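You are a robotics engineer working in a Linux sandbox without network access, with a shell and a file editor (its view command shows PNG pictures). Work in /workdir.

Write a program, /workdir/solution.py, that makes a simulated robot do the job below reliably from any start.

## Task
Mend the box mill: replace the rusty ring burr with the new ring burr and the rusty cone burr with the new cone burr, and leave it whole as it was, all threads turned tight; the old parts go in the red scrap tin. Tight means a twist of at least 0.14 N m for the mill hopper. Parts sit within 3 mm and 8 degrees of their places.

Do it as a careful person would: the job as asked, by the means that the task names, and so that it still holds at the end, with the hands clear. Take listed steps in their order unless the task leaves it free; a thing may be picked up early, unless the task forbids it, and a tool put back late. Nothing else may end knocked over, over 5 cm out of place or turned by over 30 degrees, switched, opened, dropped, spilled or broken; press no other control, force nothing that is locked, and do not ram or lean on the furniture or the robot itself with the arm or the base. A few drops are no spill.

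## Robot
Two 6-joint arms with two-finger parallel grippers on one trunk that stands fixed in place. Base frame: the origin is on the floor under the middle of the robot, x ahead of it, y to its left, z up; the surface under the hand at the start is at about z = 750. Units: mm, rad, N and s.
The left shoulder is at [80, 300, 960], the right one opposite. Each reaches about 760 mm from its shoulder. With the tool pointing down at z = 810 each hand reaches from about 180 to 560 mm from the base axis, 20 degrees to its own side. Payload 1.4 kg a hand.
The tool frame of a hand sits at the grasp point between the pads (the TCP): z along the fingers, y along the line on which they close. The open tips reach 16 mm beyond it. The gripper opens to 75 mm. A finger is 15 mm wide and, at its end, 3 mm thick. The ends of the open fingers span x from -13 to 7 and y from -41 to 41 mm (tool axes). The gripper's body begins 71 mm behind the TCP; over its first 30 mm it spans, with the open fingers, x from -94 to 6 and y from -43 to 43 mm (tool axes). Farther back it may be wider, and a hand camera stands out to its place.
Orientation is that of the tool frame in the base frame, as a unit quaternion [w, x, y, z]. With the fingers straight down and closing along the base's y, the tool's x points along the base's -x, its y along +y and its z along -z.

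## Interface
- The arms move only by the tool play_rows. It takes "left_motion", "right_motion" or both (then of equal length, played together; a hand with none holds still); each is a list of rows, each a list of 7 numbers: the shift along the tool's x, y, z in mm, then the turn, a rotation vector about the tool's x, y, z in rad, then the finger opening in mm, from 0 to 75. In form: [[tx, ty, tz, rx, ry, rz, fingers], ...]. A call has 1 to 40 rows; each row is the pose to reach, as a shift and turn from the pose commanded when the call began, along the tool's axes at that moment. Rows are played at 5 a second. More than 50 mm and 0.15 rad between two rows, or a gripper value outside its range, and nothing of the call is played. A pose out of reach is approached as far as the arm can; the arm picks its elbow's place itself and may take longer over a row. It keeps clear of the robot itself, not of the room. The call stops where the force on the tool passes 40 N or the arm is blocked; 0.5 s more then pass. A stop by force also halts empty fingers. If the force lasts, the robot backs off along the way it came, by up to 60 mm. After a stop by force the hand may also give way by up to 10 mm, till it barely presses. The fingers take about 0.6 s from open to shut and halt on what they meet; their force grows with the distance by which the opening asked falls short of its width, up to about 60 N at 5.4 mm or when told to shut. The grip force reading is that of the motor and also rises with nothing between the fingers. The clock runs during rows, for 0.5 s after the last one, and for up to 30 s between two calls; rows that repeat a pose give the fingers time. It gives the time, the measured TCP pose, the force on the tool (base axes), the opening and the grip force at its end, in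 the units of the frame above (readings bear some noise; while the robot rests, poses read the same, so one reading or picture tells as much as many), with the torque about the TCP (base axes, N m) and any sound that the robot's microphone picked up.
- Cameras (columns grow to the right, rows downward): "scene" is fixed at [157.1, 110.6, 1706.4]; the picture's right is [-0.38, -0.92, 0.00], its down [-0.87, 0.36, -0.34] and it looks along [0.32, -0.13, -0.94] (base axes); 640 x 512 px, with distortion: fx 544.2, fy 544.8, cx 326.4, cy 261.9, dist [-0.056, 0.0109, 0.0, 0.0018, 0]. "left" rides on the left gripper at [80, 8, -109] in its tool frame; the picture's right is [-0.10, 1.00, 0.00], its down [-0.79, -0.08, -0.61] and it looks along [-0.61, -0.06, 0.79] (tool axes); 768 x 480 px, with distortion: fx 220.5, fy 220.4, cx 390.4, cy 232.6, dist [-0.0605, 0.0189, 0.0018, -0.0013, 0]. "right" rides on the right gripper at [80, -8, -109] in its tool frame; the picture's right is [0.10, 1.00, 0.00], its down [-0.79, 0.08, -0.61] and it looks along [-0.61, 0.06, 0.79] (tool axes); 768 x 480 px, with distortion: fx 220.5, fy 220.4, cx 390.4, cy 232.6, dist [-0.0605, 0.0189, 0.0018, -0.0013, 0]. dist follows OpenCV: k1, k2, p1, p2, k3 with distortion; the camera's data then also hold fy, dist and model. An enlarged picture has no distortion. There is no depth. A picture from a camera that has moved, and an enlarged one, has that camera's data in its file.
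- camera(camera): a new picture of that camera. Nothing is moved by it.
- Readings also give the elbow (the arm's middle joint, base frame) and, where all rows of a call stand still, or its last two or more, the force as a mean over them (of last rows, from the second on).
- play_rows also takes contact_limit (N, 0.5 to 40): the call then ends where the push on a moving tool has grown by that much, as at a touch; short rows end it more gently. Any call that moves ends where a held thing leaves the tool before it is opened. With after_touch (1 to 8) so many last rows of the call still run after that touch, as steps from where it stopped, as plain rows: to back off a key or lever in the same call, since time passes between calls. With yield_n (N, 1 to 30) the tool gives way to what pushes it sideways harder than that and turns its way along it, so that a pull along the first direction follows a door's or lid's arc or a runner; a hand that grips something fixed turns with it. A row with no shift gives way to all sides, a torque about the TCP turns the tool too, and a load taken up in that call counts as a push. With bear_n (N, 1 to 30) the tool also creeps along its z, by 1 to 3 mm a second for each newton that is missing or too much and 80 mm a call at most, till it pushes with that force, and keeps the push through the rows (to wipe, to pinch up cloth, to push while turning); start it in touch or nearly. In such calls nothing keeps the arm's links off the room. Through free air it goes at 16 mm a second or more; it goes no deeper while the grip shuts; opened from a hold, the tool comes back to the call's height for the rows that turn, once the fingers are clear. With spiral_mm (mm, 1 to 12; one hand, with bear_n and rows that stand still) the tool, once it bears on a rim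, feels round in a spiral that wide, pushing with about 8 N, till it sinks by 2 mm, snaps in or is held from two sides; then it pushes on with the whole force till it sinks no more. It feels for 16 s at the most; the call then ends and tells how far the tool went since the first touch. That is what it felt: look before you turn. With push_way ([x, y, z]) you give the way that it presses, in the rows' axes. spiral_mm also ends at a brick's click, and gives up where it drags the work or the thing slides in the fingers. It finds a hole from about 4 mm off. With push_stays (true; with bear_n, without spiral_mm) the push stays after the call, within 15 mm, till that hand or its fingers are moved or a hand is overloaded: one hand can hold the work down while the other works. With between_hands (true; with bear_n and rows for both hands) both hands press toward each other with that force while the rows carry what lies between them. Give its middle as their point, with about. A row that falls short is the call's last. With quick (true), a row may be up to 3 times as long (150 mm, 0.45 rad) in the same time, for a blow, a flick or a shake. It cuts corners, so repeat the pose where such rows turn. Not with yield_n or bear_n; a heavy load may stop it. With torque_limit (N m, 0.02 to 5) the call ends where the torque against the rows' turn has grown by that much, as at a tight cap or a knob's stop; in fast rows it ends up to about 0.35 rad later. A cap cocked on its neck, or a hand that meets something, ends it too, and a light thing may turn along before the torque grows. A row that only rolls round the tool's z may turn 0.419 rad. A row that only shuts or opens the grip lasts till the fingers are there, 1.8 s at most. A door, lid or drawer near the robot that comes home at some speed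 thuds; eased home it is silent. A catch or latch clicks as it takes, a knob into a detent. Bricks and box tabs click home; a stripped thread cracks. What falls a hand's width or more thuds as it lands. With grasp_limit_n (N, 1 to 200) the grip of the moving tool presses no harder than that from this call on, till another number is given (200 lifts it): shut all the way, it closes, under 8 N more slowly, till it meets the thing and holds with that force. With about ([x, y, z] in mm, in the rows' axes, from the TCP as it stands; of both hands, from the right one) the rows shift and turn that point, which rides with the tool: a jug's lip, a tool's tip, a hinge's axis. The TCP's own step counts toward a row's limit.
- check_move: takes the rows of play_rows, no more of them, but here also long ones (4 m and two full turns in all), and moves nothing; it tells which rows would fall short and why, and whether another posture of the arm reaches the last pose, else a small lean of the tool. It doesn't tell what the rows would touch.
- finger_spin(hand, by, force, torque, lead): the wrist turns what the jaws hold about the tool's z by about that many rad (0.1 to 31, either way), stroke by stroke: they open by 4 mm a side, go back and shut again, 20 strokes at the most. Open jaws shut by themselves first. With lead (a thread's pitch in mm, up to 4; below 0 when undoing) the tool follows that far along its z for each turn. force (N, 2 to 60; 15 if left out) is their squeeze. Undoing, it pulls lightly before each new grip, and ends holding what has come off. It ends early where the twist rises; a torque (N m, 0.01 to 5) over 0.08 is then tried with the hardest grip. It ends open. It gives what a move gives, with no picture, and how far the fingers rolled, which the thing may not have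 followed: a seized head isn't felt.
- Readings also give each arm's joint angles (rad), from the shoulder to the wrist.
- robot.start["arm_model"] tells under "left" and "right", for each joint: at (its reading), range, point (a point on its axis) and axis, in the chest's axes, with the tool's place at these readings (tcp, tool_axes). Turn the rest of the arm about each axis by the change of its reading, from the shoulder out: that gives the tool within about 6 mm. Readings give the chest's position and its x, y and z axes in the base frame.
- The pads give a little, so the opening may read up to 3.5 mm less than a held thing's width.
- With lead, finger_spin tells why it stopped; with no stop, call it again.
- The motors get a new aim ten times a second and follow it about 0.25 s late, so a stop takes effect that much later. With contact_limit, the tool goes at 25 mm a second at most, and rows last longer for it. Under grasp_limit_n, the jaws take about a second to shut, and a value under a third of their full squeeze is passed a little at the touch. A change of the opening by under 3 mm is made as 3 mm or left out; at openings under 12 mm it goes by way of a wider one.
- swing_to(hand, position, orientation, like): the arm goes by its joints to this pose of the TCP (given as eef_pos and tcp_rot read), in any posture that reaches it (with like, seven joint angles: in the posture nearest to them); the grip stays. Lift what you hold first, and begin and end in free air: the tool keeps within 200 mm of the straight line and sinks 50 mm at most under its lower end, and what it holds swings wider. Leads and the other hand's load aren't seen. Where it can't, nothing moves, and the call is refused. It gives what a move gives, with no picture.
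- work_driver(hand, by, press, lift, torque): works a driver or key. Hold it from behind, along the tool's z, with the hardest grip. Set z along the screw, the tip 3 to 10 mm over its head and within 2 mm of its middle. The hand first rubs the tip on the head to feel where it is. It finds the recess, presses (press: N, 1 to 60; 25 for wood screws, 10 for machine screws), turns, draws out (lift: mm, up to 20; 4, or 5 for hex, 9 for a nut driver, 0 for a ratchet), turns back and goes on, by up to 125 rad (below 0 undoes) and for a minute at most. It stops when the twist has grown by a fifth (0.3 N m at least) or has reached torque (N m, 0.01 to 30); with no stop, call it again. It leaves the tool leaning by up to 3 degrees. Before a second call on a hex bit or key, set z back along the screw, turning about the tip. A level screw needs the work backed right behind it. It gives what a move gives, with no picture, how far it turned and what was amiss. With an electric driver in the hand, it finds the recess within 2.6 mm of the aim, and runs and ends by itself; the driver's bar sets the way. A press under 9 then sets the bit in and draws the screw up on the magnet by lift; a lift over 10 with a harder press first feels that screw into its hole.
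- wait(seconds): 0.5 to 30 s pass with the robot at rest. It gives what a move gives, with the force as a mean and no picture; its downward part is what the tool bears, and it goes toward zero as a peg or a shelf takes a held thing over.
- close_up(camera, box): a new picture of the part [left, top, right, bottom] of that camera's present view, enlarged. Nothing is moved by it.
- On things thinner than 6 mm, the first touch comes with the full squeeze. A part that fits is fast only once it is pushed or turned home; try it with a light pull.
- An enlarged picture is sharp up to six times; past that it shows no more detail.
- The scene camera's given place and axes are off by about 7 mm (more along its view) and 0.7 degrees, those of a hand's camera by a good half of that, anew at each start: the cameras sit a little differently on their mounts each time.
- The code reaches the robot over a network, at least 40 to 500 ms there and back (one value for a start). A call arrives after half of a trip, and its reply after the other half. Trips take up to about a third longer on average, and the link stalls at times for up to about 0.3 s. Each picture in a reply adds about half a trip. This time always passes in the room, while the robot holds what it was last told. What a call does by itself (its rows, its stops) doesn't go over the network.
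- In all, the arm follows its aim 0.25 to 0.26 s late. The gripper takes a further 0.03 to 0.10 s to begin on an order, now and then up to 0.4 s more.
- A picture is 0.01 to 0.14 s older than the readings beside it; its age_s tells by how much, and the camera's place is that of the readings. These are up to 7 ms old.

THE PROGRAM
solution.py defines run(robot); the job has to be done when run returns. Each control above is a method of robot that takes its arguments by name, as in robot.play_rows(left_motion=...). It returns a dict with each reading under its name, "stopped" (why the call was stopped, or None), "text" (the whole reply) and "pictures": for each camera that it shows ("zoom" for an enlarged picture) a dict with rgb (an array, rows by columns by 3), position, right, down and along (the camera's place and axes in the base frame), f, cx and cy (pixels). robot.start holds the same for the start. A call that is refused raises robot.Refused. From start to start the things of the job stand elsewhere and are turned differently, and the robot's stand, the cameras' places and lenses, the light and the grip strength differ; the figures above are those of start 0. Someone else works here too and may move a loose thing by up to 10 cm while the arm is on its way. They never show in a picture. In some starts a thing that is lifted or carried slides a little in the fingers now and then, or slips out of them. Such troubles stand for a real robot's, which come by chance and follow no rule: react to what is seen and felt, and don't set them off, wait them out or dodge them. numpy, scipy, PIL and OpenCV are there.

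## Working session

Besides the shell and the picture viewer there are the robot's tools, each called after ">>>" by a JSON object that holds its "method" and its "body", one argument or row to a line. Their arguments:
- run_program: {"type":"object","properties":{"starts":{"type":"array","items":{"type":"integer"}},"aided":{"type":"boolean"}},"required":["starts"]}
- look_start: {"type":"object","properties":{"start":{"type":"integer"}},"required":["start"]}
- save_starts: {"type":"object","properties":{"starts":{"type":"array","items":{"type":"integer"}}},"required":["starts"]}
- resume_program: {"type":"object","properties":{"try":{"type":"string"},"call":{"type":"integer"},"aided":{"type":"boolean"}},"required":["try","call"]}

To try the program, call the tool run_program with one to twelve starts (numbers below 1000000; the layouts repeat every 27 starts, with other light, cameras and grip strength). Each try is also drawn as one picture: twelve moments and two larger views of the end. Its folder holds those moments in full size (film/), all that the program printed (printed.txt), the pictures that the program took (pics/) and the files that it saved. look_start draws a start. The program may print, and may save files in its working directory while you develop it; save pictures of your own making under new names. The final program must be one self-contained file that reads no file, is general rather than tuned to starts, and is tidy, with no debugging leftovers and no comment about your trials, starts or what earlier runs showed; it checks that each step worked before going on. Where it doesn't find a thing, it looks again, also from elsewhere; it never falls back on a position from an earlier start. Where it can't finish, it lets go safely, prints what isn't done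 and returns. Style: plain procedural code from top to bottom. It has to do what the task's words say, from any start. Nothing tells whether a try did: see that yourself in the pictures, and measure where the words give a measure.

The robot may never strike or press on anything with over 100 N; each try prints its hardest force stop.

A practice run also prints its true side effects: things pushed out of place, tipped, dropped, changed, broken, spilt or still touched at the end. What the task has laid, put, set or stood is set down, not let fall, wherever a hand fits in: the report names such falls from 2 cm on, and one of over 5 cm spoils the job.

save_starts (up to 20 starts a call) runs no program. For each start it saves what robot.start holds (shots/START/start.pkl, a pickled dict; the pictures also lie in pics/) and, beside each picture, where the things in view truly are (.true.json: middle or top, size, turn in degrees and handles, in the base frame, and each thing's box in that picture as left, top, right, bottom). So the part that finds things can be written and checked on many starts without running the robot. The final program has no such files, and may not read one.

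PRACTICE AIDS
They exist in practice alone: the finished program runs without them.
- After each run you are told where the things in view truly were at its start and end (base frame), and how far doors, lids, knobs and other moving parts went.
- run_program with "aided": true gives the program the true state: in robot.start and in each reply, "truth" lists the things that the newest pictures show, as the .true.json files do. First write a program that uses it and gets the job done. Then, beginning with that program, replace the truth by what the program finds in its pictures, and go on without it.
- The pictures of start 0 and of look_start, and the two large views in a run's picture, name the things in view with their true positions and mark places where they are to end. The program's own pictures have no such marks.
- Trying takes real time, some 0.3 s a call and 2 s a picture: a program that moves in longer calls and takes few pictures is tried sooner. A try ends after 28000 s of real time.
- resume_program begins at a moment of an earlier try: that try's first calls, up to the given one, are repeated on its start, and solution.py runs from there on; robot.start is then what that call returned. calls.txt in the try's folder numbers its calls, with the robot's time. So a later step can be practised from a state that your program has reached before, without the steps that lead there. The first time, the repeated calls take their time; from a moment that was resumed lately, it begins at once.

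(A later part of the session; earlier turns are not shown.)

```bash
cd /workdir; sed -n 760,1300p solution.py
```

```text
        for x in np.linspace(back + thick / 2, front - thick / 2, 5):
            balls += [(x, s * (width + thick) / 2, z, thick / 2) for s in (1, -1)]
    return np.array(balls, float)


def load_balls(name, grip):
    points = apply(grip, np.vstack([model(name)['corners'], np.zeros(3)]))
    return np.c_[points, np.zeros(len(points))]


def arm_balls(hand, pose, balls):
    """The balls of the hand in this pose, with those of forearm and wrist, in the base frame."""
    (_, elbow, fore, wrist), R = linkage(hand, joints_for(hand, pose))
    arm = np.vstack([np.linspace(elbow, fore, 6), wrist, wrist + 55 * R[:, 0]])
    return np.vstack([np.c_[apply(pose, balls[:, :3]), balls[:, 3]], np.c_[arm, np.full(len(arm), 44)]])


def fence(points, margin, slope=0.0):
    """A solid round these points, wider by the margin, and by the slope with height."""
    ways = np.array([level(k * np.pi / 7) for k in range(14)])
    return np.c_[ways - slope * Z, slope * TABLE - margin - (ways @ np.transpose(points)).max(1)][None]


def obstacles(hand, skip=()):
    """The solids that this arm must keep out of; the first is the known room, which it must keep in."""
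    other, = set(SIDE) - {hand}
    known = [S['poses'][name][1] for name in (*BIG, *skip) if name in S['poses']]
    known += [shoulder + 160 * level(swing) for shoulder in SHOULDER.values() for swing in (-0.7, 0, 0.7, np.pi)]
    room = fence(known, 140 + 25 * min(S['attempt'], 5), 0.3)
    idle = arm_balls(other, parked(other) if other == S['busy'] else tool(other), hand_balls(75))
    extent = np.c_[(idle[:, :3] - idle[:, 3:]).min(0), (idle[:, :3] + idle[:, 3:]).max(0)]
    return np.vstack([room, TABLE_TOP, BODY, faces([block(*extent)]), *solids_about(skip)])


def clearances(hand, pose, balls, solids):
    balls = arm_balls(hand, pose, balls)
    away = distances(solids, balls[:, :3])
    away[0] *= -1
    return (away - balls[:, 3]).min(1)


def crowding(hand, pose, balls, solids):
    """How near the arm comes to things in this pose: zero in the open, infinite at a touch."""
    room = clearances(hand, pose, balls, solids)
    return (4 / room - 0.08).clip(min=0).sum() if room.min() > 1 else np.inf


def raised(hand, pose, height):
    """The pose lifted toward this height, and drawn in or out as far as the arm needs for that."""
    outward = level(bearing(hand, pose[1]))
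    steps = np.array([up * Z + out * outward for up in np.linspace(0, max(height - pose[1][2], 0), 8)
                      for out in range(-250, 110, 10)])
    poses = shifted(pose, steps)
    cost = abs(steps @ outward) - 3 * steps[:, 2] + 10 * strain(hand, poses).clip(max=100)
    cost -= 3000 * slack(joints_for(hand, poses)).clip(max=0.06)
    return shifted(pose, steps[cost.argmin()])


def route(hand, start, goal, height):
    """Up, across by the joints and down; a corner is given twice, or the arm would cut it."""
    first, last = raised(hand, start, height), raised(hand, goal, height)
    a, b = (joints_for(hand, pose) + S['offsets'][hand] for pose in (first, last))
    fine = [forward(hand, q) for q in np.linspace(a, b, 21)]
    steps = np.array([gap(*pair) for pair in zip(fine, fine[1:])]) / np.repeat([40, 0.13], 3)
    n = int(20 * np.linalg.norm(steps.reshape(-1, 3), axis=1).max()) + 1
    return line(start, first, 30) + [forward(hand, q) for q in np.linspace(a, b, n + 1)] + line(last, goal, 30)


def lookout(hand, swing=0.0, tilt=0.35):
    return pointing(swing, tilt), SHOULDER[hand] + 40 * Z + 290 * level(swing)


def parked(hand):
    return lookout(hand, 0.5 * SIDE[hand])


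def travel(hand, goal):
    """Take the tool to the goal by the lowest way that keeps clear; the other arm first gets out of the way."""
    if S['busy'] != hand:
        travel(S['busy'], parked(S['busy']))
        S['busy'] = hand
    start, solids = tool(hand), obstacles(hand)
    if norm(gap(start, goal) / np.repeat([5, 0.03], 3)) < 1:
        return
    if np.isnan([joints_for(hand, start), joints_for(hand, goal)]).any():
        raise Trouble('a pose is out of reach')
    balls = np.vstack([hand_balls(opening(hand)), hand_balls(max(S['fingers'][hand], opening(hand)))]
                      + [load_balls(*S['held'][hand]) for _ in S['held'].keys() & {hand}])
    ends = np.minimum(*(clearances(hand, pose, balls, solids) for pose in (start, goal)))
    for margin in (30, 14, 6, 1):
        for rise in range(0, 260, 25):
            poses = route(hand, start, goal, max(start[1][2], goal[1][2]) + rise)
            fine = (pose for a, b in zip([start] + poses, poses) for pose in line(a, b, 15, 0.07))
            if all(slack(joints_for(hand, pose)) > min(slack(joints(hand)) - 0.03, 0)
                   and (clearances(hand, pose, balls, solids) > np.minimum(ends - 2, margin)).all() for pose in fine):
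                follow(hand, poses)
                return
    raise Trouble('the %s arm finds no clear way' % hand)


def look_at(hand, point, away, yaw=0.0, tilt=0.2):
    """Go where the camera has a free view of the point: the fingers aim at it, as near to this attitude as may be."""
    ahead, solids = bearing(hand, point), obstacles(hand)
    yaw += 0.15 * (S['attempt'] % 6) * (-1) ** S['attempt']  # each new attempt looks from elsewhere
    balls = np.vstack([hand_balls(75)] + [load_balls(*S['held'][hand]) for _ in S['held'].keys() & {hand}])
    screens = [placed(BODY, IDENTITY, -12)] + [s for s in solids_about() if distances(s, point[None]).min() > 20]
    views = []
    for tip in np.arange(-50, 55, 5) * DEG:
        for turn in (0, -0.4, 0.4, -0.8, 0.8, -1.3, 1.3):
            R = rot(-tip * level(ahead + np.pi / 2)) @ pointing(ahead + yaw + turn, tilt)
            for more in (0, 30, 60, 100):
                pose = R, point - (away + more) * R[:, 2]
                views.append((6 * tip ** 2 + 2 * turn ** 2 + more / 60 + strain(hand, pose), pose))
    for cost, pose in sorted(views, key=lambda view: view[0]):
        if cost < np.inf and clearances(hand, pose, balls, solids).min() > 20:
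            if not hidden(point[None], chain(pose, S['mount'][hand])[1], np.vstack(screens))[0]:
                if hand not in S['held']:
                    S['fingers'][hand] = 75.0
                travel(hand, pose)
                return
    raise Trouble('the %s hand has no view of a place' % hand)


# ---------------------------------------------------------------- looking

def mounted(hand, pic, skip):
    """Give the picture its camera's true pose, and note all that blocks its view but the things to skip."""
    here = tool(hand)
    blockers = [placed(hand_solids(opening(hand)), here), placed(BODY, IDENTITY, -15), *solids_about(skip, -2)]
    if hand in S['held'] and S['held'][hand][0] not in skip:
        name, grip = S['held'][hand]
        blockers.append(placed(model(name)['solids'], chain(here, grip), 1))
    return dict(pic, pose=chain(here, S['mount'][hand]), blockers=np.vstack(blockers))


def close_up(hand, point, half, skip=()):
    """An enlarged picture that takes in half a width of so many mm round the point."""
    view = mounted(hand, S['views'][hand], skip)
    rows, columns = view['rgb'].shape[:2]
    slant = unit(point - view['pose'][1]) @ view['pose'][0][:, 2]
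    half_height = np.clip(half * px_per_mm(view, point) / max(slant, 0.5), rows / 12, rows / 2)
    reach = half_height * np.array([columns / rows, 1])
    centre = np.clip(project(view, point)[0], reach, [columns, rows] - reach)
    box = [int(round(v)) for v in (*(centre - reach), *(centre + reach))]
    for _ in range(3):
        pic = as_picture(act('close_up', camera=hand, box=box)['pictures']['zoom'])
        eye = reading(hand, 'eef_pos') + forward(hand, joints(hand))[0] @ S['stated eye'][hand]
        if norm(pic['pose'][1] - eye) < 1.5:
            break
        act('wait', seconds=0.5)  # the arm had not yet come to rest
    return mounted(hand, pic, skip)


def measure_mount(hand):
    """Find the camera's true place on the hand from its view of the open fingers."""
    pic = close_up(hand, tool(hand)[1], 40)
    pic.update(pose=S['mount'][hand], blockers=np.zeros((0, 14, 4)))
    edges, axes = finger_edges(opening(hand)), pic['pose'][0]
    guesses = [shifted(IDENTITY, depth * axes[:, 2]) for depth in range(-16, 17, 2)]
    score, pose = match(pic, lambda eye: edges, guesses, 14, 0.5, (4, 0.3), axes)
    if score > S['mount score'][hand]:
        S['mount'][hand], S['mount score'][hand] = chain(inverse(pose), S['mount'][hand]), score


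def variants(name, pose, rise, turns):
    """The pose and its like: higher, lower, and turned by these rotation vectors, given in degrees."""
    return [turned(shifted(pose, k * rise * Z), rot(turn * DEG), middle(name, pose))
            for k in (-1, 0, 1) for turn in turns]


def measure_roughly(hand, name, pose):
    """A big thing's score and pose, where the arm's own pose may be some degrees off."""
    edges = model(name)['edges']
    pic = close_up(hand, middle(name, pose), model(name)['size'] + 35, [name] + riders(name))
    guesses = variants(name, pose, 14, [yaw * Z for yaw in range(-10, 11, 5)])
    firsts = [match(pic, edges, guesses, 38, grain, (30, 5))[1] for grain in (1.5, 3)]
    turns = [3 * (yaw * Z + tip) for yaw in (-1, 0, 1) for tip in (0, X, -X, Y, -Y)]
    score, found = best(match(pic, edges, variants(name, first, 8, turns), 12, 1.5, (30, 5)) for first in firsts)
    score *= min(1, in_view(pic, edges, found) / 0.6)
    return score, found


def match_big(pic, name, pose, reach):
    """A big thing's score and pose.  Seen from near, its outline changes as it shifts, so a wide search
    also sets out from places round about."""
    def from_places(places, slide, grain):
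        guesses = [guess for place in places for guess in variants(name, levelled(place), 5, [-4 * Z, 0 * Z, 4 * Z])]
        return match(pic, model(name)['edges'], guesses, slide, grain, (4, (0.6, 0.6, 3)))

    results = [from_places([pose], reach, 1)]
    if reach > 10:
        places = [shifted(pose, 2 / 3 * reach * (x * X + y * Y)) for x in (-1, 0, 1) for y in (-1, 0, 1)]
        results.append(from_places([from_places(places, 0.4 * reach, 2)[1]], 6, 1))
    return best(results)


def measure(hand, name, pose, reach):
    """A thing's score and pose in a close-up of where it is thought to be."""
    shape = model(name)
    pic = close_up(hand, middle(name, pose), shape['size'] + reach / 2, [name] + riders(name))
    if name in BIG:
        score, found = match_big(pic, name, pose, reach)
    else:
        spreads = (4, 4, 2), (4, 4, 5 if name == 'crank' else 1e-3)
        score, found = preferring([match(pic, shape['edges'], variants(name, way, 3, [0 * Z]), reach, 0.7, spreads)
                                   for way in either_way_up(name, pose)])
        score *= min(1, in_view(pic, shape['edges'], found) / 0.5)
    return score, found


def sight(hand, name, reach):
    """Make sure that a thing is where it is thought to be, and take its pose anew."""
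    score, pose = measure(hand, name, S['poses'][name], reach)
    if score < model(name)['sure']:
        S['unsure'].add(name)
        raise Trouble('the %s is not where it was' % name)
    note(name, pose)


def see_held(hand):
    """Measure how the part sits in the fingers; it may have slid or swung."""
    name, grip = S['held'][hand]
    shape, pose = model(name), chain(tool(hand), grip)
    pic = close_up(hand, middle(name, pose), shape['size'] + 8, [name])
    closing, pads = tool(hand)[0][:, 1], apply(tool(hand), 8 * Z)
    slid = [shifted(turned(pose, rot(swing * DEG * closing), pads), -sunk * Z)
            for swing in range(-24, 25, 8) for sunk in (0, 4, 8)]
    spreads, axes = (2, (3, 3, 3 if name == 'crank' else 1e-3)), pic['pose'][0]
    fits = [match(pic, shape['edges'], [way], 4, 0.6, spreads, axes) for way in either_way_up(name, pose)]
    score, found = preferring(fits + [match(pic, shape['edges'], slid, 6, 0.6, spreads, axes)])
    if score > shape['sure'] - 0.05:
        S['held'][hand], S['poses'][name] = (name, chain(inverse(tool(hand)), found)), found


# ---------------------------------------------------------------- finding the big things

GRID = np.dstack([*np.mgrid[40:760:4, -720:720:4], np.full((180, 360), TABLE)])
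LOOKOUTS = (('left', 0, 0.35), ('right', 0, 0.35), ('right', -0.7, 0), ('right', 0.7, 0.35), ('left', -0.7, 0.35),
            ('left', 0.7, 0), ('left', -0.5, 0), ('right', 0.5, 0), ('right', -0.4, 0.35), ('left', 0.4, 0.35))


def likeness(pic, name):
    """How much each point of the table looks like the red tin or the pale board; for the mill, what is in view."""
    points = (GRID + 15 * Z).reshape(-1, 3)
    shown = seen(pic, points).reshape(180, 360)
    rgb = sample(pic['rgb'].astype(np.float32), project(pic, points).reshape(180, 360, 2)) + 1
    (r, g, b), light = np.moveaxis(rgb, 2, 0) / rgb.sum(2), rgb.sum(2) / np.median(rgb.sum(2)[shown])
    red = (r - g - 1.5 * (g - b) - 0.05) / 0.15
    pale = np.minimum(2 * g - r - b + 0.03, g - b - 0.04) / 0.04 * (light - 0.7).clip(0, 0.4) / 0.4
    return shown * {'tin': red, 'board': pale, 'mill': np.ones_like(r)}[name].clip(0, 1)


def apart(results, name, distance, count):
    """The first so many of these (score, pose) that differ from each other."""
    kept = []
    for score, pose in results:
        if all(norm(middle(name, pose) - middle(name, other)) > distance or pose[0][:, 2] @ other[0][:, 2] < 0.9
               for _, other in kept):
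            kept.append((score, pose))
        if len(kept) == count:
            break
    return kept


def spot(hand, wide, name):
    """Look for a big thing in a wide picture, and make sure of it in a close-up."""
    shape, colour, eye = model(name), likeness(wide, name), wide['pose'][1]
    likely = cv2.dilate(cv2.blur(colour, (17, 17)), np.ones((19, 19))) > 0.35
    likely &= (np.linalg.norm(GRID[..., :2], axis=2) < 730) & (np.linalg.norm((GRID - eye)[..., :2], axis=2) < 480)
    guesses = [(rot(yaw * DEG * Z), tile) for tile in GRID[9::18, 9::18][likely[9::18, 9::18]]
               for yaw in range(0, shape['period'], 10)]
    if not guesses:
        return
    fits = []
    for _, guess in apart(seek([wide], shape['edges'], guesses, 45, 2.5), name, 40, 6):
        ray = guess[1] - eye
        nearby = [turned(shifted(guess, depth * ray), rot(yaw * DEG * Z), guess[1] + depth * ray)
                  for yaw in (-5, 0, 5) for depth in (-0.08, 0, 0.08)]
        score, pose = match(wide, shape['edges'], nearby, 15, 2, (30, (3, 3, 6)))
        tint = colour[np.linalg.norm(GRID - guess[1], axis=2) < 40].sum() / 314
        if score > 0.5 and tint > 0.35 and in_view(wide, shape['edges'], pose) > 0.5:
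            fits.append((score, pose))
    for _, guess in sorted(fits, key=lambda result: -result[0])[:2]:
        score, pose = measure_roughly(hand, name, guess)
        standing = lean(pose) < 10 * DEG and abs(pose[1][2] - TABLE) < 45
        if score > shape['sure'] + 0.05 and standing and in_view(wide, shape['edges'], pose) > 0.6:
            R, foot = turned(pose, rot(np.cross(pose[0][:, 2], Z) / 2), eye)  # half of its lean is put down to the arm
            note(name, levelled((R, eye + (foot - eye) * (eye[2] - TABLE) / (eye[2] - foot[2]))))
            return


def survey():
    """Look round until the mill, the tin and the board are all found: from here if one was lost, then from on high."""
    stations = [(hand, lookout(hand, swing, tilt)) for hand, swing, tilt in LOOKOUTS]
    for hand, station in [(S['busy'], tool(S['busy']))] * bool(S['poses']) + stations:
        if S['unsure'] & set(BIG):
            travel(hand, station)
            at_rest = [name for name in S['poses'] if not holder(name)]
            wide = mounted(hand, as_picture(act('camera', camera=hand)['pictures'][hand]), at_rest)
            for name in BIG:
                if name in S['unsure']:
                    spot(hand, wide, name)
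    for name in S['unsure'] & set(BIG):
        raise Trouble('the %s is nowhere to be seen' % name)


def spot_leaflet(reply):
    """Look for the pale leaflet in a picture of the scene; it stands facing the robot, clear of the big things."""
    pic = dict(as_picture(reply['pictures']['scene']), blockers=placed(BODY, IDENTITY))
    rgb = pic['rgb'].astype(np.float32) + 1
    grey, bright = rgb.min(2) / rgb.max(2), rgb.mean(2) / np.median(rgb)
    pale = ((grey - 0.65) / 0.15).clip(0, 1) * ((bright - 0.6) / 0.4).clip(0, 1)
    before = np.linspace((-15, -200, 0), (-15, 200, 0), 21)
    face = np.vstack([np.linspace((134 * t, -200, 265 * t), (134 * t, 200, 265 * t), 13)
                      for t in np.linspace(0.03, 0.97, 9)])

    def tint(pose, points):
        return sample(pale, project(pic, apply(pose, points))[None]).mean()

    guesses = [(rot((side + turn) * DEG * Z), out * level(side * DEG) + TABLE * Z)
               for out in range(550, 950, 80) for side in range(-72, 75, 6) for turn in range(-30, 35, 3)]
    guesses = [guess for guess in guesses if tint(guess, face) > 0.3]
    if not guesses:
        return
    shape, others = MODELS['leaflet'], np.array([middle(name) for name in BIG])
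    results = [(shape['sure'], None)]
    for _, guess in seek([pic], leaflet_edges, guesses, 45, 7)[:30]:
        score, pose = fit([pic], leaflet_edges, guess, ((25, 25, 8), (1, 1, 3)), (14, 14, 10, 7, 5, 4, 3, 3))
        score = score * min(1, in_view(pic, leaflet_edges, pose) / 0.7) + tint(pose, face) - tint(pose, before)
        if distances(placed(shape['solids'], levelled(pose)), others).min() > 50:
            results.append((score, levelled(pose)))
    if best(results)[1]:
        note('leaflet', best(results)[1])


def nearest_hand(point, hands):
    return min(hands, key=lambda hand: span(hand, point))


def inspect(name):
    """Go and have a good look at a big thing."""
    hand = nearest_hand(middle(name), S['calibrated'])
    look_at(hand, middle(name), 160)
    score, pose = measure_roughly(hand, name, levelled(S['poses'][name]))
    if score < model(name)['sure']:
        S['unsure'].add(name)
        raise Trouble('the %s is not where it was' % name)
    note(name, levelled(pose))


# ---------------------------------------------------------------- calibrating the arms

def solve_offsets(hand, sightings, start):
    """The joints' offsets and the thing's pose that best explain some sightings of it, and the worst miss.
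    A sighting holds the joint readings and the camera's pose in the thing's frame."""
    offsets, pose = np.zeros(6), start
    prior = 1 / np.square([0.8 * DEG, 1.5 * DEG, 1.5 * DEG, 3 * DEG, 2 * DEG, 3 * DEG, 30, 30, 1.5, 10 * DEG])
    for _ in range(5):
        normal, pull, misses = np.diag(prior), -prior * np.r_[offsets, gap(start, pose)[[0, 1, 2, 5]]], []
        for q, camera in sightings:
            seen_at, here = chain(chain(pose, camera), inverse(S['mount'][hand])), forward(hand, q + offsets)
            by_joints = [gap(here, forward(hand, q + offsets + 1e-5 * e)) / 1e-5 for e in np.eye(6)]
            by_thing = [*np.eye(6)[:3], np.r_[np.cross(Z, seen_at[1] - pose[1]), Z]]
            rows, weight = np.vstack([by_joints, -np.array(by_thing)]), stiffness(1.4, 0.25)
            misses.append(gap(here, seen_at))
            normal, pull = normal + rows @ weight @ rows.T, pull + rows @ weight @ misses[-1]
        step = np.linalg.solve(normal, pull)
        offsets, pose = offsets + step[:6], nudged(pose, np.r_[step[6:9], 0, 0, step[9]])
    return offsets, pose, max(norm(miss[:3]) for miss in misses)


def calibrate(hand, name):
    """The joints read some degrees wrong: learn by how much from four views of a big thing."""
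    sightings = []
    for yaw, tilt in ((0, 0.1), (-1, 0.4), (0, 0.6), (1, 0.2)):
        look_at(hand, middle(name), 150, yaw, tilt)
        if S['mount score'][hand] < 0.72:
            measure_mount(hand)
        score, pose = measure_roughly(hand, name, S['poses'][name])
        if score > model(name)['sure']:
            sightings.append((joints(hand), chain(inverse(pose), chain(tool(hand), S['mount'][hand]))))
            S['offsets'][hand], pose, miss = solve_offsets(hand, sightings, S['poses'][name])
            note(name, levelled(pose))
        elif not sightings:
            break
    if len(sightings) < 3 or miss > 5 or S['mount score'][hand] < 0.55:
        S['offsets'][hand] = np.zeros(6)
        S['unsure'].add(name)
        raise Trouble('the views of the %s do not agree' % name)
    S['calibrated'].append(hand)


# ---------------------------------------------------------------- finding the parts

def attitudes(name, tilts, step):
    """The part tilted by each of these angles, in all directions that look different; the crank tilts sideways."""
    axis, differs = (X, lambda tilt: True) if name == 'crank' else (Y, lambda tilt: tilt % 180)
    return [rot(yaw * DEG * Z) @ rot(tilt * DEG * axis)
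            for tilt in tilts for yaw in range(0, 360, step if differs(tilt) else 360)]


def rests(name, point):
    """The poses in which a part may have come to rest about this point: flat, or leaning on something near."""
    beyond = {big: outside(big, point) for big in BIG}
    turns = attitudes(name, model(name)['tilts'], 20)
    if name == 'crank':  # upside down it rests on hub and knob, a little aslant
        turns = attitudes(name, (0, 90, -90), 9) + [R @ rot(8 * DEG * Y) for R in attitudes(name, (180,), 9)]
    floors = [model(big)['top'][2] for big in BIG if beyond[big] < 15] + [0] * bool(min(beyond.values()) > -15)
    if beyond['mill'] < 0:
        floors += (135, 143, 150) if name == 'crank' else (88, 96, 104)
    ways = [(floor, R) for floor in floors for R in turns]
    if name != 'crank' and distances(np.vstack(solids_about([name])), point[None] + (min(floors) + 10) * Z).min() < 35:
        ways += [(min(floors) + 8 * (beyond['mill'] < 0), R) for R in attitudes(name, (20, 40, 65, 115, 140), 30)]
    return [resting(name, R, point + floor * Z) for floor, R in ways]


def fallen_back(name):
    """The poses of a part that has dropped down the spindle."""
    return [chain(S['poses']['mill'], (R, (model(name)['home'] + rise) * Z))
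            for R in attitudes(name, (0,), 4) for rise in (0, 4, 8)]


def eye_catchers(pics, centre):
    """The points of the table within a hand's length of the centre over which all the pictures show something small."""
    points = GRID[np.linalg.norm((GRID - centre)[..., :2], axis=2) < 180]
    floors = points + np.outer([80 * (outside('mill', point) < 0) for point in points], Z)
    values = np.zeros(len(points))
    for rise in (10, 22, 34):
        shown = np.array([seen(pic, floors + rise * Z) for pic in pics])
        logs = np.log([speckle(pic, floors + rise * Z, 1, 7) + 0.01 for pic in pics])
        values = np.maximum(values, np.exp((logs * shown).sum(0) / shown.sum(0).clip(min=1)) * np.sqrt(shown.mean(0)))
    places = []
    while len(places) < 20 and values.max() > 0.15:
        places.append(points[values.argmax()])
        values[np.linalg.norm(points - places[-1], axis=1) < 25] = 0
    return places


def candidates(name, pics, centre):
    """Where these pictures most likely show the part: (score, pose), the best first."""
    edges, size = model(name)['edges'], model(name)['size']
    groups = [(rests(name, place), 0.85 * size, (3, 8), 0) for place in eye_catchers(pics, centre)]
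    if over_mill(S['poses'][name]):
        groups.append((fallen_back(name), 3, (1.5, 2), 0.15))
    results = []
    for guesses, reach, spreads, favour in groups:
        for _, guess in apart(seek(pics, edges, guesses, reach, size / 21), name, 8, 4):
            _, pose = fit(pics, edges, guess, spreads, size / 21 * np.array([1.7, 1.7, 1.2, 1.2, 0.8, 0.8]))
            shown = np.array([in_view(pic, edges, pose) for pic in pics])
            scores = [all_round(pic, edges, fit([pic], edges, pose, (1, 1), (0.8, 0.5, 0.3, 0.3))[1]) for pic in pics]
            results.append((favour + (scores * (shown / 0.7).clip(max=1)) @ shown / max(shown.sum(), 1), pose))
    return apart(sorted(results, key=lambda result: -result[0]), name, 8, 4)


def scrutinize(hand, name, guess):
    """Go near, and see how surely this is the part; rusty burrs are told from new ones by their mottled skin."""
    shape = model(name)
    look_at(hand, middle(name, guess), 80)
    _, pose = measure(hand, name, guess, 10)
    pic = close_up(hand, middle(name, pose), shape['size'] + 4, [name])
    skin = apply(pose, (0.7 * shape['corners'] + 0.3 * shape['corners'][:, None]).reshape(-1, 3))
    skin = skin[seen(pic, skin)]
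    if not len(skin) or in_view(pic, shape['edges'], pose) < 0.4:
        return 0.0, pose
    mottled = np.median(speckle(pic, skin, 1 / 3, 2))
    if name.startswith('new' if mottled > 0.135 else 'rusty'):
        return 0.0, pose
    return all_round(pic, shape['edges'], pose), pose


def search(name):
    """Look for a part from three sides: on the mill if it was lost there, round where it was last, then farther off."""
    for big in BIG:
        if outside(big, S['poses'][name][1]) < 60:
            inspect(big)
    last = S['poses'][name][1]
    places = [last * [1, 1, 0] + (TABLE + 20) * Z + out * level(k * np.pi / 2)
              for k, out in enumerate((0, 0, 170, 170, 170, 170))]
    if over_mill(S['poses'][name]):
        places.insert(0, apply(S['poses']['mill'], 110 * Z))
    for k, place in enumerate(places):
        hand, pics, results = nearest_hand(place, S['calibrated']), [], [(0.7, None)]
        if not 150 < span(hand, place) < 700:
            continue
        for yaw in (0.4, -1.2, 1.2) if k % 2 else (-0.8, 0.8, 0):
            look_at(hand, place, 150, yaw, 0.25)
            pics.append(close_up(hand, place, 150, [name]))
        for likely, guess in candidates(name, pics, place):
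            if likely > max(0.25, best(results)[0] - 0.75):
                with suppress(Trouble):
                    proof, pose = scrutinize(hand, name, guess)
                    results.append((likely + proof if proof > 0.2 else 0, pose))
        if best(results)[1]:
            note(name, best(results)[1])
            return
    raise Trouble('the %s is nowhere to be seen' % name)


# ---------------------------------------------------------------- choosing grips and places
# A grip is the part's pose in the tool frame.  A goal is 'mill', 'tin', 'table' (upright) or 'side' (lying).

SPINS = np.array([rot(yaw * DEG * Z) for yaw in range(0, 360, 10)])
KNOB = 67 * X  # held here, the crank is only carried to where its hub can be taken


def upward(point):
    """The way in which to leave a point: straight up, but slanting outward by the edge of the robot's stand."""
    beyond = BODY[0, :4] @ np.r_[point, 1]
    return Z + 0.6 * BODY[0, beyond.argmax(), :3] * (beyond.max() < 25)


def tightness(hand, name, grip=None):
    """A measure for poses of the tool: how crowded it is round this part and on the way up.
    With a grip, the part in the fingers counts too.  The fingers must not take the tin's wall along with the part."""
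    solids, fingers = obstacles(hand, [name]), hand_balls(model(name)['gape'])
    loaded = np.vstack([fingers, load_balls(name, grip)]) if grip else fingers
    walls = placed(MODELS['tin']['solids'], S['poses']['tin'])
    shutting = np.vstack([hand_balls(model(name)['width'] + more)[:, :3] for more in (-8, 4)])

    def measure_at(pose):
        worst = 0 if distances(walls, apply(pose, shutting)).min() > 1 else np.inf
        for rise, balls in ((0, fingers), (12, loaded), (HOVER, fingers)):
            if worst < np.inf:
                worst = max(worst, crowding(hand, shifted(pose, rise * upward(pose[1])), balls, solids))
        return worst
    return measure_at


def easiest(hand, poses, costs, rise, tight):
    """Among the tool's poses, the one that is easiest to take and to leave upward: cost and pose."""
    costs = costs + np.maximum(strain(hand, poses), strain(hand, shifted(poses, rise * Z)))
    R, p = np.broadcast_to(poses[0], costs.shape + (3, 3)), np.broadcast_to(poses[1], costs.shape + (3,))
    least, choice, tried = np.inf, None, 0
    ranks = np.unique(np.geomspace(1, np.isfinite(costs).sum() + 1, 600).astype(int).clip(max=costs.size)) - 1
    for i in zip(*np.unravel_index(np.argsort(costs, axis=None)[ranks], costs.shape)):
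        if costs[i] >= least or tried > 60:
            break
        cost = costs[i] + tight((R[i], p[i]))
        tried += cost < np.inf
        if cost < least:
            least, choice = cost, (R[i], p[i])
```

```bash
cd /workdir; sed -n 1300,1924p solution.py
```

```text
            least, choice = cost, (R[i], p[i])
    return least, choice


def lift_for(name):
    return max(TABLE + ALOFT - underside(name), 0) if on_spindle(S['poses'][name]) else HOVER


def approaches(name):
    """Ways to put the fingers on either side of the part as it lies: (turns, point held, depth, cost)."""
    R, holds = S['poses'][name][0], [(height * Z, depth) for height, depth in model(name)['holds']]
    if name.endswith('ring') and R[2, 2] < -0.7:
        holds = [(2 * model(name)['middle'] - point, depth) for point, depth in holds]
    if name != 'crank':
        return [(rot(heading(R[2]) * Z) @ SPINS, *hold, 0.2 * k) for k, hold in enumerate(holds)]
    across, along = SPINS[abs(wrap(np.arange(36), 18)) <= 4], SPINS[abs(wrap(np.arange(36) - 9, 18)) <= 2]
    if R[2, 2] > 0.7:  # standing
        by_hub = [(spin[None], *holds[0], 0) for spin in across]
        by_knob = [(SPINS, KNOB + 20 * Z, 10, 2)]
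    elif R[2, 2] < -0.7:  # upside down
        by_hub = [(spin[None], 8 * Z, 10, 0) for spin in across]
        by_knob = [(spin[None], KNOB + 11 * Z, 10, 2) for spin in across[::2]]
    else:  # lying: with a finger between hub and knob, or by the hub's ends
        by_the_ends = np.array([rot(way * np.pi / 2 * X) for way in (1, -1)])
        by_hub = [(along, *holds[1], 0), (by_the_ends, 10 * Z, 13, 0)]
        by_knob = [(along, KNOB + 20 * Z, 13, 2)]
    return by_hub if on_spindle(S['poses'][name]) else by_hub + by_knob


def grips(hand, name):
    """For each slant of the fingers to the part, the easiest way to take it as it lies: (cost, grip)."""
    pose, tight, ways = S['poses'][name], tightness(hand, name), []
    for spins, point, depth, extra in approaches(name):
        for slant in range(-175, 185, 5):
            R = pose[0] @ spins @ pointing(0, slant * DEG)
            R = R[(R[:, 2, 2] < -0.5) & (abs(R[:, 2, 1]) < 0.45)]
            if len(R):
                poses = R, apply(pose, point) - depth * R[:, :, 2]
                cost, choice = easiest(hand, poses, extra + 6 * R[:, 2, 1] ** 2, lift_for(name), tight)
                if choice:
                    ways.append((cost, chain(inverse(choice), pose)))
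    return ways


def table_spots(name, taker):
    """Free points of the table near the things on it, and how ill each would suit the hand that comes for the part."""
    points = GRID[::5, ::5].reshape(-1, 3)
    near = distances(fence([S['poses'][big][1] for big in BIG], 180 - model(name)['size']), points)[0] < 0
    free = distances(np.vstack(solids_about([name])), points + 3 * Z).min(0) - min(model(name)['size'], 32)
    ok, away = near & (free > 12) & (points[:, 0] > 240), span(taker, points)
    costs = 30 / free.clip(12, 60) + ((away - 350) / 120) ** 2 + 4 * (abs(away - 345) > 110)
    return points[ok], costs[ok]


def from_the_top(name, R):
    """The tool's pose, as seen from the foot of a lying part, in which it can take the part to stand it up."""
    height, depth = model(name)['holds'][0]
    turn = pointing(heading(-R[:, 2]), 35 * DEG)
    return turn, height * R[:, 2] - depth * turn[:, 2]


def ways_to_rest(hand, name, grip, goal):
    """The attitudes in which this grip can set the part down: (cost, pose over the origin).
    A part may be let go of a little askew, as it then rocks to its rest."""
    tilts = {'tin': model(name)['tilts'], 'table': (0,), 'side': model(name)['tilts'][1:2]}[goal]
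    axis, leans = grip[0][1], (0, -10, 10, -18, 18)
    if name == 'crank' and abs(axis[0]) < 0.9:  # it rests only with its arm level, so it is tipped over sideways
        axis, leans = X, (0, 45, -45) if goal == 'side' else (0,)
    ways = [(6 * (off * DEG) ** 2, spin @ rot((tilt + off) * DEG * axis))
            for tilt in {*tilts, *np.negative(tilts)} for off in leans for spin in SPINS]
    if goal == 'tin':
        across = level(bearing(hand, middle('tin')) + np.pi / 2)
        ways += [(6 * tip ** 2, rot(-tip * across) @ R) for cost, R in ways if not cost for tip in (0.2, 0.4, 0.6)]
    return [(cost, resting(name, R, np.zeros(3))) for cost, R in ways if R[2] @ grip[0][2] < -0.5]


def choose_place(hand, name, grip, goal, taker):
    """The easiest pose in which to leave the part at that goal: its cost, and the pose or None."""
    shape, hold, tight_empty = model(name), inverse(grip), tightness(hand, name)
    tight = tight_empty if goal == 'mill' else tightness(hand, name, grip)
    if goal == 'mill':
        if hand != S['worker'] or -hold[0][2, 2] < np.cos(33 * DEG) or hold[1] @ X > KNOB @ X / 2:
            return np.inf, None
        mill = S['poses']['mill']
        R = mill[0] @ (S['crank turn'][None] if name == 'crank' else SPINS)
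        feet, costs, rise = apply(mill, shape['home'] * Z), 0, ALOFT - shape['home']
    else:
        ways = ways_to_rest(hand, name, grip, goal)
        if goal == 'tin':
            points = apply(S['poses']['tin'], [[x, y, 4] for x in range(-44, 45, 11) for y in range(-30, 31, 10)])
            costs = np.zeros(len(points))
        else:
            points, costs = table_spots(name, taker if goal == 'table' else hand)
        if not ways or not len(points):
            return np.inf, None
        R = np.array([pose[0] for _, pose in ways])[:, None]
        feet = np.array([pose[1] for _, pose in ways])[:, None] + points
        costs, rise = np.array([cost for cost, _ in ways])[:, None] + costs, HOVER
    if goal == 'side':
        next_grips = [from_the_top(name, pose[0]) for _, pose in ways]
        turns, shifts = (np.array(column)[:, None] for column in zip(*next_grips))
        costs = costs + strain(hand, (turns, feet + shifts))

    def trouble(pose):
        part = chain(pose, grip)
        return tight(pose) + (tight_empty(shifted(from_the_top(name, part[0]), part[1])) if goal == 'side' else 0)

    cost, choice = easiest(hand, (R @ hold[0], feet + R @ hold[1]), costs, rise, trouble)
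    return cost, choice and chain(choice, grip)


def plan(name, aim):
    """The next move of a part toward its aim: hand, grip, goal and the part's pose there; or None."""
    taker = nearest_hand(middle('tin'), S['calibrated']) if aim == 'tin' else S['worker']
    if holder(name):
        ways = [(0, holder(name), S['held'][holder(name)][1])]
    else:
        ways = [(cost + 4 * (hand not in S['calibrated']), hand, grip)
                for hand in SIDE for cost, grip in grips(hand, name)]
    for goal in dict.fromkeys((aim, 'table', 'side')):
        moves = []
        for cost, hand, grip in sorted(ways, key=lambda way: way[0]):
            if len(moves) < 8:
                more, pose = choose_place(hand, name, grip, goal, taker)
                if pose:
                    moves.append((-cost - more, (hand, grip, goal, pose)))
        if moves:
            return best(moves)[1]
    return None


def plan_shove(hand, name):
    """How shut fingers can push a part over the table to where it has more room or is easier to reach:
    the tool's first pose and its shift; or None."""
    pose, fingers, solids = S['poses'][name], hand_balls(0), obstacles(hand, [name])
    corners = apply(pose, model(name)['corners']) + Z
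    others = np.vstack(solids_about([name]) + [placed(BODY, shifted(IDENTITY, -70 * Z))])
    untouched = np.vstack([solids, placed(model(name)['solids'], pose)])
    R = np.array([rot(bearing(hand, pose[1]) * Z) @ rot(aside * X - tip * Y) @ pointing(yaw, 0)
                  for aside in (-0.4, 0, 0.4) for tip in np.arange(-0.4, 0.9, 0.2) for yaw in np.arange(-1.5, 2, 0.5)])

    def room(shift):
        return distances(others, corners + shift).min()

    def ease(shift):
        return min(room(shift), 90) - 0.5 * max(abs(span(hand, middle(name) + shift) - 380) - 100, 0)

    def tight(first, shift):
        cost = 0
        for step, there in ((0, untouched), (HOVER * Z, untouched), (shift / 2, solids), (shift, solids)):
            if cost < np.inf:
                cost += crowding(hand, shifted(first, step), fingers, there) + strain(hand, shifted(first, step))
        return cost

    points = apply(pose, [10 * Z, KNOB + 17 * Z] if name == 'crank' else [model(name)['middle']])
    points[:, 2] = underside(name) + 7
    for way in sorted(SPINS[::2, :, 0], key=lambda way: -ease(50 * way)):
        shift = (model(name)['width'] / 2 + 60) * way
        if ease(50 * way) > ease(0) + 3 and min(room(k * way) for k in (10, 25, 50)) > min(room(0) - 2, 10):
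            for point in points:
                poses = R, point + 35 * way - shift - 16 * R[:, :, 2]
                _, choice = easiest(hand, poses, 0, HOVER, lambda first: tight(first, shift))
                if choice:
                    return choice, shift
    return None


def hopper_stroke(hand, way):
    """The widest easy turn of the hand round the hopper: the tool's first pose in the mill's frame, and the angle."""
    mill, tight = S['poses']['mill'], tightness(hand, 'hopper')
    ahead = bearing(hand, mill[1]) - heading(mill[0][:, 0])
    for half in range(100, 10, -10):
        for tilt in (10, 15, 20, 25, 30):
            turns = [pointing(ahead + way * yaw * DEG, tilt * DEG) for yaw in range(-half, half + 1, 10)]
            poses = [(R, 116 * Z - 10 * R[:, 2]) for R in turns]
            if all(strain(hand, shifted(chain(mill, pose), rise * Z)) < 1.2 and tight(chain(mill, pose)) < 3
                   for pose in poses for rise in (0, HOVER)):
                return poses[0], 2 * half * DEG
    raise Trouble('the hopper is out of reach')


# ---------------------------------------------------------------- moving parts

SQUEEZE = 55


def backed_off(pose, way=Z):
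    """The tool drawn back from a part, as nearly along this way as the fingers on either side of it allow."""
    closing = pose[0][:, 1]
    return shifted(pose, HOVER * (way - (way @ closing) * closing))


def descend(hand, name, goal):
    """Lower the open fingers round a part and shut them."""
    glide(hand, goal, 10)
    if norm(gap(tool(hand), goal)[:3]) < 12:
        settle(hand, goal, 1)
    if norm(gap(tool(hand), goal)[:3]) < 6:
        set_fingers(hand, 0, grasp_limit_n=SQUEEZE)
    if abs(opening(hand) - model(name)['width']) > 3:
        S['unsure'].add(name)
        raise Trouble('the fingers missed the %s' % name)


def let_go(hand, name):
    S['held'].pop(hand, None)
    set_fingers(hand, model(name)['gape'])
    glide(hand, backed_off(tool(hand)), 12)


def try_pull(hand):
    """Make sure by a light pull that the hopper is off its thread."""
    before = tool(hand)[1][2]
    glide(hand, shifted(tool(hand), 16 * Z), 4)
    if tool(hand)[1][2] < before + 5:
        glide(hand, shifted(tool(hand), -14 * Z), 4)
        let_go(hand, 'hopper')
        note_thread(THREAD - np.pi)
        raise Trouble('the hopper is not yet free')


def take(hand, name, grip):
    """Pick a part up and lift it clear."""
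    S['fingers'][hand] = float(model(name)['gape'])
    goal = chain(S['poses'][name], inverse(grip))
    up = upward(goal[1])
    for _ in range(3):
        travel(hand, backed_off(goal, up))
        if on_spindle(S['poses'][name]):
            sight(hand, 'mill', 26)
        if name in riders('tin'):
            sight(hand, 'tin', 38)
        if norm(in_mill(S['poses'][name])[1][:2]) > 2:
            sight(hand, name, 26)
        aimed, goal = goal, chain(S['poses'][name], inverse(grip))
        if strain(hand, goal) == np.inf or tightness(hand, name)(shifted(goal, 2 * Z)) == np.inf:
            S['balks'] += 1
            raise Trouble('the %s lies otherwise than it seemed' % name)
        if norm(gap(aimed, goal)[:3]) < 5:
            break
    rise = lift_for(name)
    descend(hand, name, goal)
    S['balks'] = 0
    S['held'][hand] = name, chain(inverse(tool(hand)), S['poses'][name])
    lifted = shifted(tool(hand), rise * up)
    if name == 'hopper' and on_spindle(S['poses'][name]):
        try_pull(hand)
    glide(hand, lifted, 8)
    settle(hand, lifted, 2)
    see_held(hand)


def set_down(hand, name, pose, goal):
    """Stand the held part on the table or in the tin."""
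    travel(hand, chain(shifted(pose, HOVER * Z), inverse(S['held'][hand][1])))
    if goal == 'tin':
        in_tin = chain(inverse(S['poses']['tin']), pose)
        sight(hand, 'tin', 38)
        pose = chain(S['poses']['tin'], in_tin)
    see_held(hand)
    grip = S['held'][hand][1]
    down = chain(pose, inverse(grip))
    if strain(hand, down) == np.inf or tightness(hand, name, grip)(shifted(down, 2 * Z)) == np.inf:
        raise Trouble('there is no room for the %s as it is held' % name)
    glide(hand, shifted(down, 8 * Z), 10)
    settle(hand, shifted(down, 8 * Z), 1.5)
    glide(hand, shifted(down, -3 * Z), 3)
    if norm(gap(tool(hand), down)[:3]) > 14:
        raise Trouble('something is in the way of the %s' % name)
    let_go(hand, name)
    tilt = min(model(name)['tilts'], key=lambda tilt: abs(tilt * DEG - lean(pose))) * DEG
    R = rot((tilt - lean(pose)) * unit(np.cross(Z, pose[0][:, 2]))) @ pose[0]
    S['poses'][name] = resting(name, R, middle(name, pose) * [1, 1, 0] + (TABLE + 4 * (goal == 'tin')) * Z)
    sight(hand, name, 15)


def height_of(name):
    return in_mill(S['poses'][name])[1][2]


def on_axis(hand, R, height):
    """The tool's pose that holds its part on the mill's axis, turned by R and with its foot at this height."""
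    return chain(chain(S['poses']['mill'], (R, height * Z)), inverse(S['held'][hand][1]))


def thread_in(hand, name, R, aside):
    """Lower the held part home; tells whether it went.  Short steps that all lead downward keep the sticky
    joints going one way, so that each step can put the aim right.  On a rim, light circling finds the way in."""
    mouth, home = model(name)['mouth'], model(name)['home']
    settle(hand, on_axis(hand, R, max(height_of(name), mouth + 15)), 1.5)
    glide(hand, on_axis(hand, R, mouth + 12), 10)
    sight(hand, 'mill', 5)
    see_held(hand)
    for above in (9, 6, 3.5, 1.5, -6):
        glide(hand, shifted(on_axis(hand, R, mouth + above), aside), 2.5)
    if height_of(name) > mouth - 3:
        centre = on_axis(hand, R, height_of(name) - 1.5)
        follow(hand, [shifted(centre, min(1 + k / 6, 3.5) * level(k * np.pi / 4)) for k in range(20)] + [centre])
    for _ in range(2):
        if home + 2 < height_of(name) < mouth - 3:
            glide(hand, on_axis(hand, R, home - 1.5), 6)
    return height_of(name) < home + 4


def fit_in(hand, name, pose):
    """Take the held part to its place in the mill, and let go of it there."""
    R = in_mill(pose)[0]
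    travel(hand, on_axis(hand, R, ALOFT))
    sight(hand, 'mill', 20)
    see_held(hand)
    if choose_place(hand, name, S['held'][hand][1], 'mill', hand)[1] is None:
        raise Trouble('the %s has shifted in the fingers' % name)
    S['heard'] = ''
    if not any(thread_in(hand, name, R, 0.8 * (k > 1) * level(k * np.pi / 2)) for k in range(6)):
        raise Trouble('the %s does not go in' % name)
    if name == 'crank':
        snap_on(hand)
    let_go(hand, name)
    S['poses'][name] = chain(S['poses']['mill'], (R, model(name)['home'] * Z))
    sight(hand, 'mill', 5)
    sight(hand, name, 5)


def snap_on(hand):
    """Push the crank home, ever harder until it snaps; then ease off."""
    press(hand, 30, 12)
    for _ in range(5):
        if 'snap' in S['heard']:
            break
        if follow(hand, line(tool(hand), shifted(tool(hand), -8 * Z), 3), contact_limit=20)['stopped']:
            break
    for _ in range(2):
        press(hand, 1, 10)


def arrived(name, aim):
    pose = S['poses'][name]
    if holder(name):
        return False
    if aim == 'tin':
        return outside('tin', middle(name)) < -5 and middle(name)[2] < TABLE + 32
    if aim == 'table':
        return pose[1][2] < TABLE + 25 and lean(pose) < 10 * DEG and abs(span(S['worker'], pose[1]) - 345) < 135
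    R, foot = in_mill(pose)
    if name == 'crank' and ('snap' not in S['heard'] or norm(rotvec(R @ S['crank turn'].T)) > 6 * DEG):
        return False
    return abs(foot - model(name)['home'] * Z).max() < 3 and lean((R, foot)) < 5 * DEG


def shove(name):
    """Push a part that lies awkwardly on the table a little way, if that will help; it is then looked for anew."""
    hand = nearest_hand(middle(name), S['calibrated'])
    look_at(hand, middle(name), 100)
    sight(hand, name, 26)
    for other in S['poses'].keys() - {*BIG, 'leaflet', name} - S['unsure']:
        if norm(middle(other) - middle(name)) < 90 and not on_spindle(S['poses'][other]):
            score, pose = measure(hand, other, S['poses'][other], 26)
            if score > model(other)['sure']:
                note(other, pose)
    push = plan_shove(hand, name)
    if push:
        first, shift = push
        set_fingers(hand, 0)
        travel(hand, shifted(first, HOVER * Z))
        glide(hand, first, 8)
        settle(hand, first, 2)
        S['unsure'].add(name)
        glide(hand, shifted(first, shift), 4)
        glide(hand, shifted(tool(hand), -0.2 * shift), 8)
        glide(hand, shifted(tool(hand), HOVER * Z), 8)
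        S['poses'][name] = shifted(S['poses'][name], 0.6 * shift)


def advance(name, aim):
    """Do the next thing that brings a part nearer to its aim: calibrate a hand, take the part, or leave it."""
    move = plan(name, aim)
    if not move:
        if not holder(name):
            S['unsure'].add(name)
            S['balks'] += 1
        raise Trouble('no hand can move the %s' % name)
    hand, grip, goal, pose = move
    if hand not in S['calibrated']:
        calibrate(hand, min(('mill', 'board'), key=lambda big: span(hand, middle(big))))
    elif not holder(name):
        take(hand, name, grip)
    elif goal == 'mill':
        fit_in(hand, name, pose)
    else:
        set_down(hand, name, pose, goal)


def bring(name, aim):
    """Get a part to its aim, by way of the table where one grip or one hand won't do."""
    for _ in range(12):
        if name in S['unsure']:
            search(name)
        if arrived(name, aim):
            return
        if S['balks'] > 1 and underside(name) < TABLE + 10:
            S['balks'] = 1
            shove(name)
        else:
            advance(name, aim)
    raise Trouble('the %s does not get there' % name)


# ---------------------------------------------------------------- the hopper's thread

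def circle_hopper(hand, angle, step=0.13, **options):
    """Swing the tool round the mill's axis, along the thread; gives how far it went and whether it was stopped."""
    start, foot = tool(hand), S['poses']['mill'][1]
    poses = [shifted(turned(start, rot(a * Z), foot), a / (2 * np.pi) * PITCH * Z)
             for a in np.linspace(0, angle, int(abs(angle) / step) + 2)[1:]]
    stopped = follow(hand, poses, **options)['stopped']
    return angle / 2 + wrap(gap(start, tool(hand))[5] - angle / 2), stopped


def grip_hopper(hand, start, back):
    """Take the hopper at the start of a stroke: from afar, or by opening and swinging back."""
    if back:
        set_fingers(hand, 75)
        circle_hopper(hand, back)
        sight(hand, 'mill', 5)
    else:
        S['fingers'][hand] = 75.0
        for _ in range(2):
            travel(hand, shifted(chain(S['poses']['mill'], start), HOVER * Z))
            sight(hand, 'mill', 20)
    descend(hand, 'hopper', chain(S['poses']['mill'], start))


def note_thread(angle):
    S['thread'] = angle
    rise = np.clip(angle - THREAD, -THREAD, 0) / (2 * np.pi) * PITCH
    S['poses']['hopper'] = chain(S['poses']['mill'], shifted(IDENTITY, (MODELS['hopper']['home'] + rise) * Z))


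def unscrew_hopper():
    """Turn the hopper a little farther than its thread is long."""
    hand, went = S['worker'], 0
    start, stroke = hopper_stroke(hand, 1)
    while S['thread'] < THREAD + 0.3:
        grip_hopper(hand, start, -went)
        went, _ = circle_hopper(hand, np.clip(THREAD + 0.6 - S['thread'], 0.8, stroke))
        note_thread(S['thread'] + went)
    let_go(hand, 'hopper')
    sight(hand, 'mill', 5)


def tighten_hopper():
    """Turn the hopper down until it twice withstands a twist well over the one asked for."""
    hand, went, stops = S['worker'], 0, 0
    start, stroke = hopper_stroke(hand, -1)
    while stops < 2:
        if S['thread'] < -np.pi:
            raise Trouble('the hopper does not get tight')
        grip_hopper(hand, start, went)
        went, mill = 0, S['poses']['mill']
        while stops < 2 and went < stroke - 0.35:
            far = S['thread'] > 1.2 and not stops
            angle = min(stroke - went, S['thread'] - 0.8 if far else 0.5)
            turn, stopped = circle_hopper(hand, -angle, 0.13 if far else 0.04, torque_limit=0.35)
            went, stops = went - turn, stops + 1 if stopped else 0
            note_thread(S['thread'] + turn)
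            if not far:
                sight(hand, 'mill', 5)
                if abs(gap(mill, S['poses']['mill'])[5]) > 4 * DEG:
                    stops = 2
    let_go(hand, 'hopper')
    sight(hand, 'mill', 5)
    sight(hand, 'hopper', 5)
    left = (in_mill(S['poses']['hopper'])[1][2] - MODELS['ring']['home']) / PITCH * 2 * np.pi
    if left > 0.55 * THREAD:
        note_thread(min(left, THREAD))
        raise Trouble('the hopper is stuck high on its thread')
    note_thread(0)


# ---------------------------------------------------------------- the job

def begin(robot):
    S.clear()
    S.update(robot=robot,
             now=robot.start,  # the newest readings
             busy='left',  # the hand at work; the other one stands aside
             heard='',  # the sounds since the last part was fitted
             thread=0,  # the angle by which the hopper is undone
             attempt=0,  # how often the present step has failed
             balks=0,  # how often in a row no grip was to be had on a part
             poses={},  # for each thing, where it was last seen or left
             unsure={*BIG, 'new ring', 'new cone'},  # the things that have to be looked for
             held={},  # for a hand with a load, the part and its pose in the tool frame
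             calibrated=[],  # the hands whose joints' offsets have been measured
             offsets={hand: np.zeros(6) for hand in SIDE},
             fingers=dict.fromkeys(SIDE, 75.0),  # the opening asked of each hand
             views={hand: as_picture(robot.start['pictures'][hand]) for hand in SIDE})
    S['mount'] = {hand: chain(inverse(tool(hand)), S['views'][hand]['pose']) for hand in SIDE}  # camera in tool frame
    S['stated eye'] = {hand: S['mount'][hand][1] for hand in SIDE}
    S['mount score'] = dict.fromkeys(SIDE, 0.4)


def get_ready():
    """Find the leaflet, to keep clear of it; calibrate the hand that works on the mill and the one for the spares."""
    if 'leaflet' not in S['poses']:
        spot_leaflet(S['robot'].start)
    S['worker'] = nearest_hand(middle('mill'), SIDE)
    for name in ('mill', 'board'):
        hand = nearest_hand(middle(name), SIDE)
        if hand not in S['calibrated']:
            calibrate(hand, name)
    inspect('tin')
    if 'leaflet' not in S['poses']:
        spot_leaflet(act('camera', camera='scene'))
    S['poses'].update({'new ring': S['poses']['board'], 'new cone': S['poses']['board']})


def study_mill():
    """Note the parts in the mill, and which way its crank points."""
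    hand = S['worker']
    look_at(hand, apply(S['poses']['mill'], 130 * Z), 110)
    sight(hand, 'mill', 20)
    hub = chain(S['poses']['mill'], shifted(IDENTITY, MODELS['crank']['home'] * Z))
    pic = close_up(hand, hub[1], 90, BIG)
    guesses = [(hub[0] @ rot(yaw * DEG * Z), hub[1]) for yaw in range(0, 360, 3)]
    score, pose = match(pic, crank_edges, guesses, 3, 0.8, (1.5, (0.5, 0.5, 3)))
    if score < MODELS['crank']['sure']:
        raise Trouble('the crank is not to be seen')
    S['crank turn'] = rot(heading(in_mill(pose)[0][:, 0]) * Z)
    S['poses']['crank'] = hub[0] @ S['crank turn'], hub[1]
    for name in ('rusty ring', 'rusty cone'):
        S['poses'][name] = chain(S['poses']['mill'], shifted(IDENTITY, model(name)['home'] * Z))
    note_thread(0)


def remove_hopper():
    if S['thread'] < THREAD:
        unscrew_hopper()
    bring('hopper', 'table')


def fit_hopper():
    if S['thread'] <= -np.pi:
        remove_hopper()
    if S['thread'] >= THREAD:
        bring('hopper', 'mill')
    tighten_hopper()


def withdraw():
    """After a mishap: open fingers that hold no load, and go straight up until all is clear."""
    hand = S['busy']
    if hand not in S['held'] and not S['fingers'][hand]:
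        set_fingers(hand, min(opening(hand) + 22, 75))
    height = tool(hand)[1][2] + HOVER
    if 'mill' in S['poses'] and norm(in_mill(tool(hand))[1][:2]) < 70:
        height = TABLE + ALOFT + HOVER
    if tool(hand)[1][2] < TABLE + ALOFT + HOVER - 10:
        goal = raised(hand, tool(hand), height)
        glide(hand, goal, 10)
        settle(hand, goal, 3)


def persist(step, *arguments):
    """Try a step until it has worked, or too often; tells which."""
    S['balks'] = 0
    for attempt in range(8):
        S['attempt'] = attempt
        try:
            if attempt:
                withdraw()
            survey()
            step(*arguments)
            return True
        except Trouble as trouble:
            print('Trouble:', trouble)
    return False


def unload():
    """Set down on the table whatever is still held."""
    withdraw()
    for name, _ in list(S['held'].values()):
        advance(name, 'table')


def unload_here():
    """Lower whatever is still held until it touches, and let go."""
    for hand, (name, _) in list(S['held'].items()):
        fall = underside(name) - TABLE + 3
        follow(hand, line(tool(hand), shifted(tool(hand), -fall * Z), 5), contact_limit=10)
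        let_go(hand, name)


def stand_back():
    travel(S['busy'], parked(S['busy']))


JOB = (('find the things', get_ready),
       ('find the crank', study_mill),
       ('set the new ring burr ready', bring, 'new ring', 'table'),
       ('set the new cone burr ready', bring, 'new cone', 'table'),
       ('take the crank off', bring, 'crank', 'table'),
       ('take the hopper off', remove_hopper),
       ('put the rusty cone burr in the tin', bring, 'rusty cone', 'tin'),
       ('put the rusty ring burr in the tin', bring, 'rusty ring', 'tin'),
       ('fit the new ring burr', bring, 'new ring', 'mill'),
       ('fit the new cone burr', bring, 'new cone', 'mill'),
       ('screw the hopper on tight', fit_hopper),
       ('push the crank on', bring, 'crank', 'mill'))


def run(robot):
    begin(robot)
    for done, (_, *step) in enumerate(JOB):
        if not persist(*step):
            print('Not done:', '; '.join(what for what, *_ in JOB[done:]))
            break
    else:
        print('The mill is mended and the old burrs are in the tin.')
    S['unsure'].clear()
    if S['held'] and not persist(unload):
        persist(unload_here)
    persist(stand_back)
```

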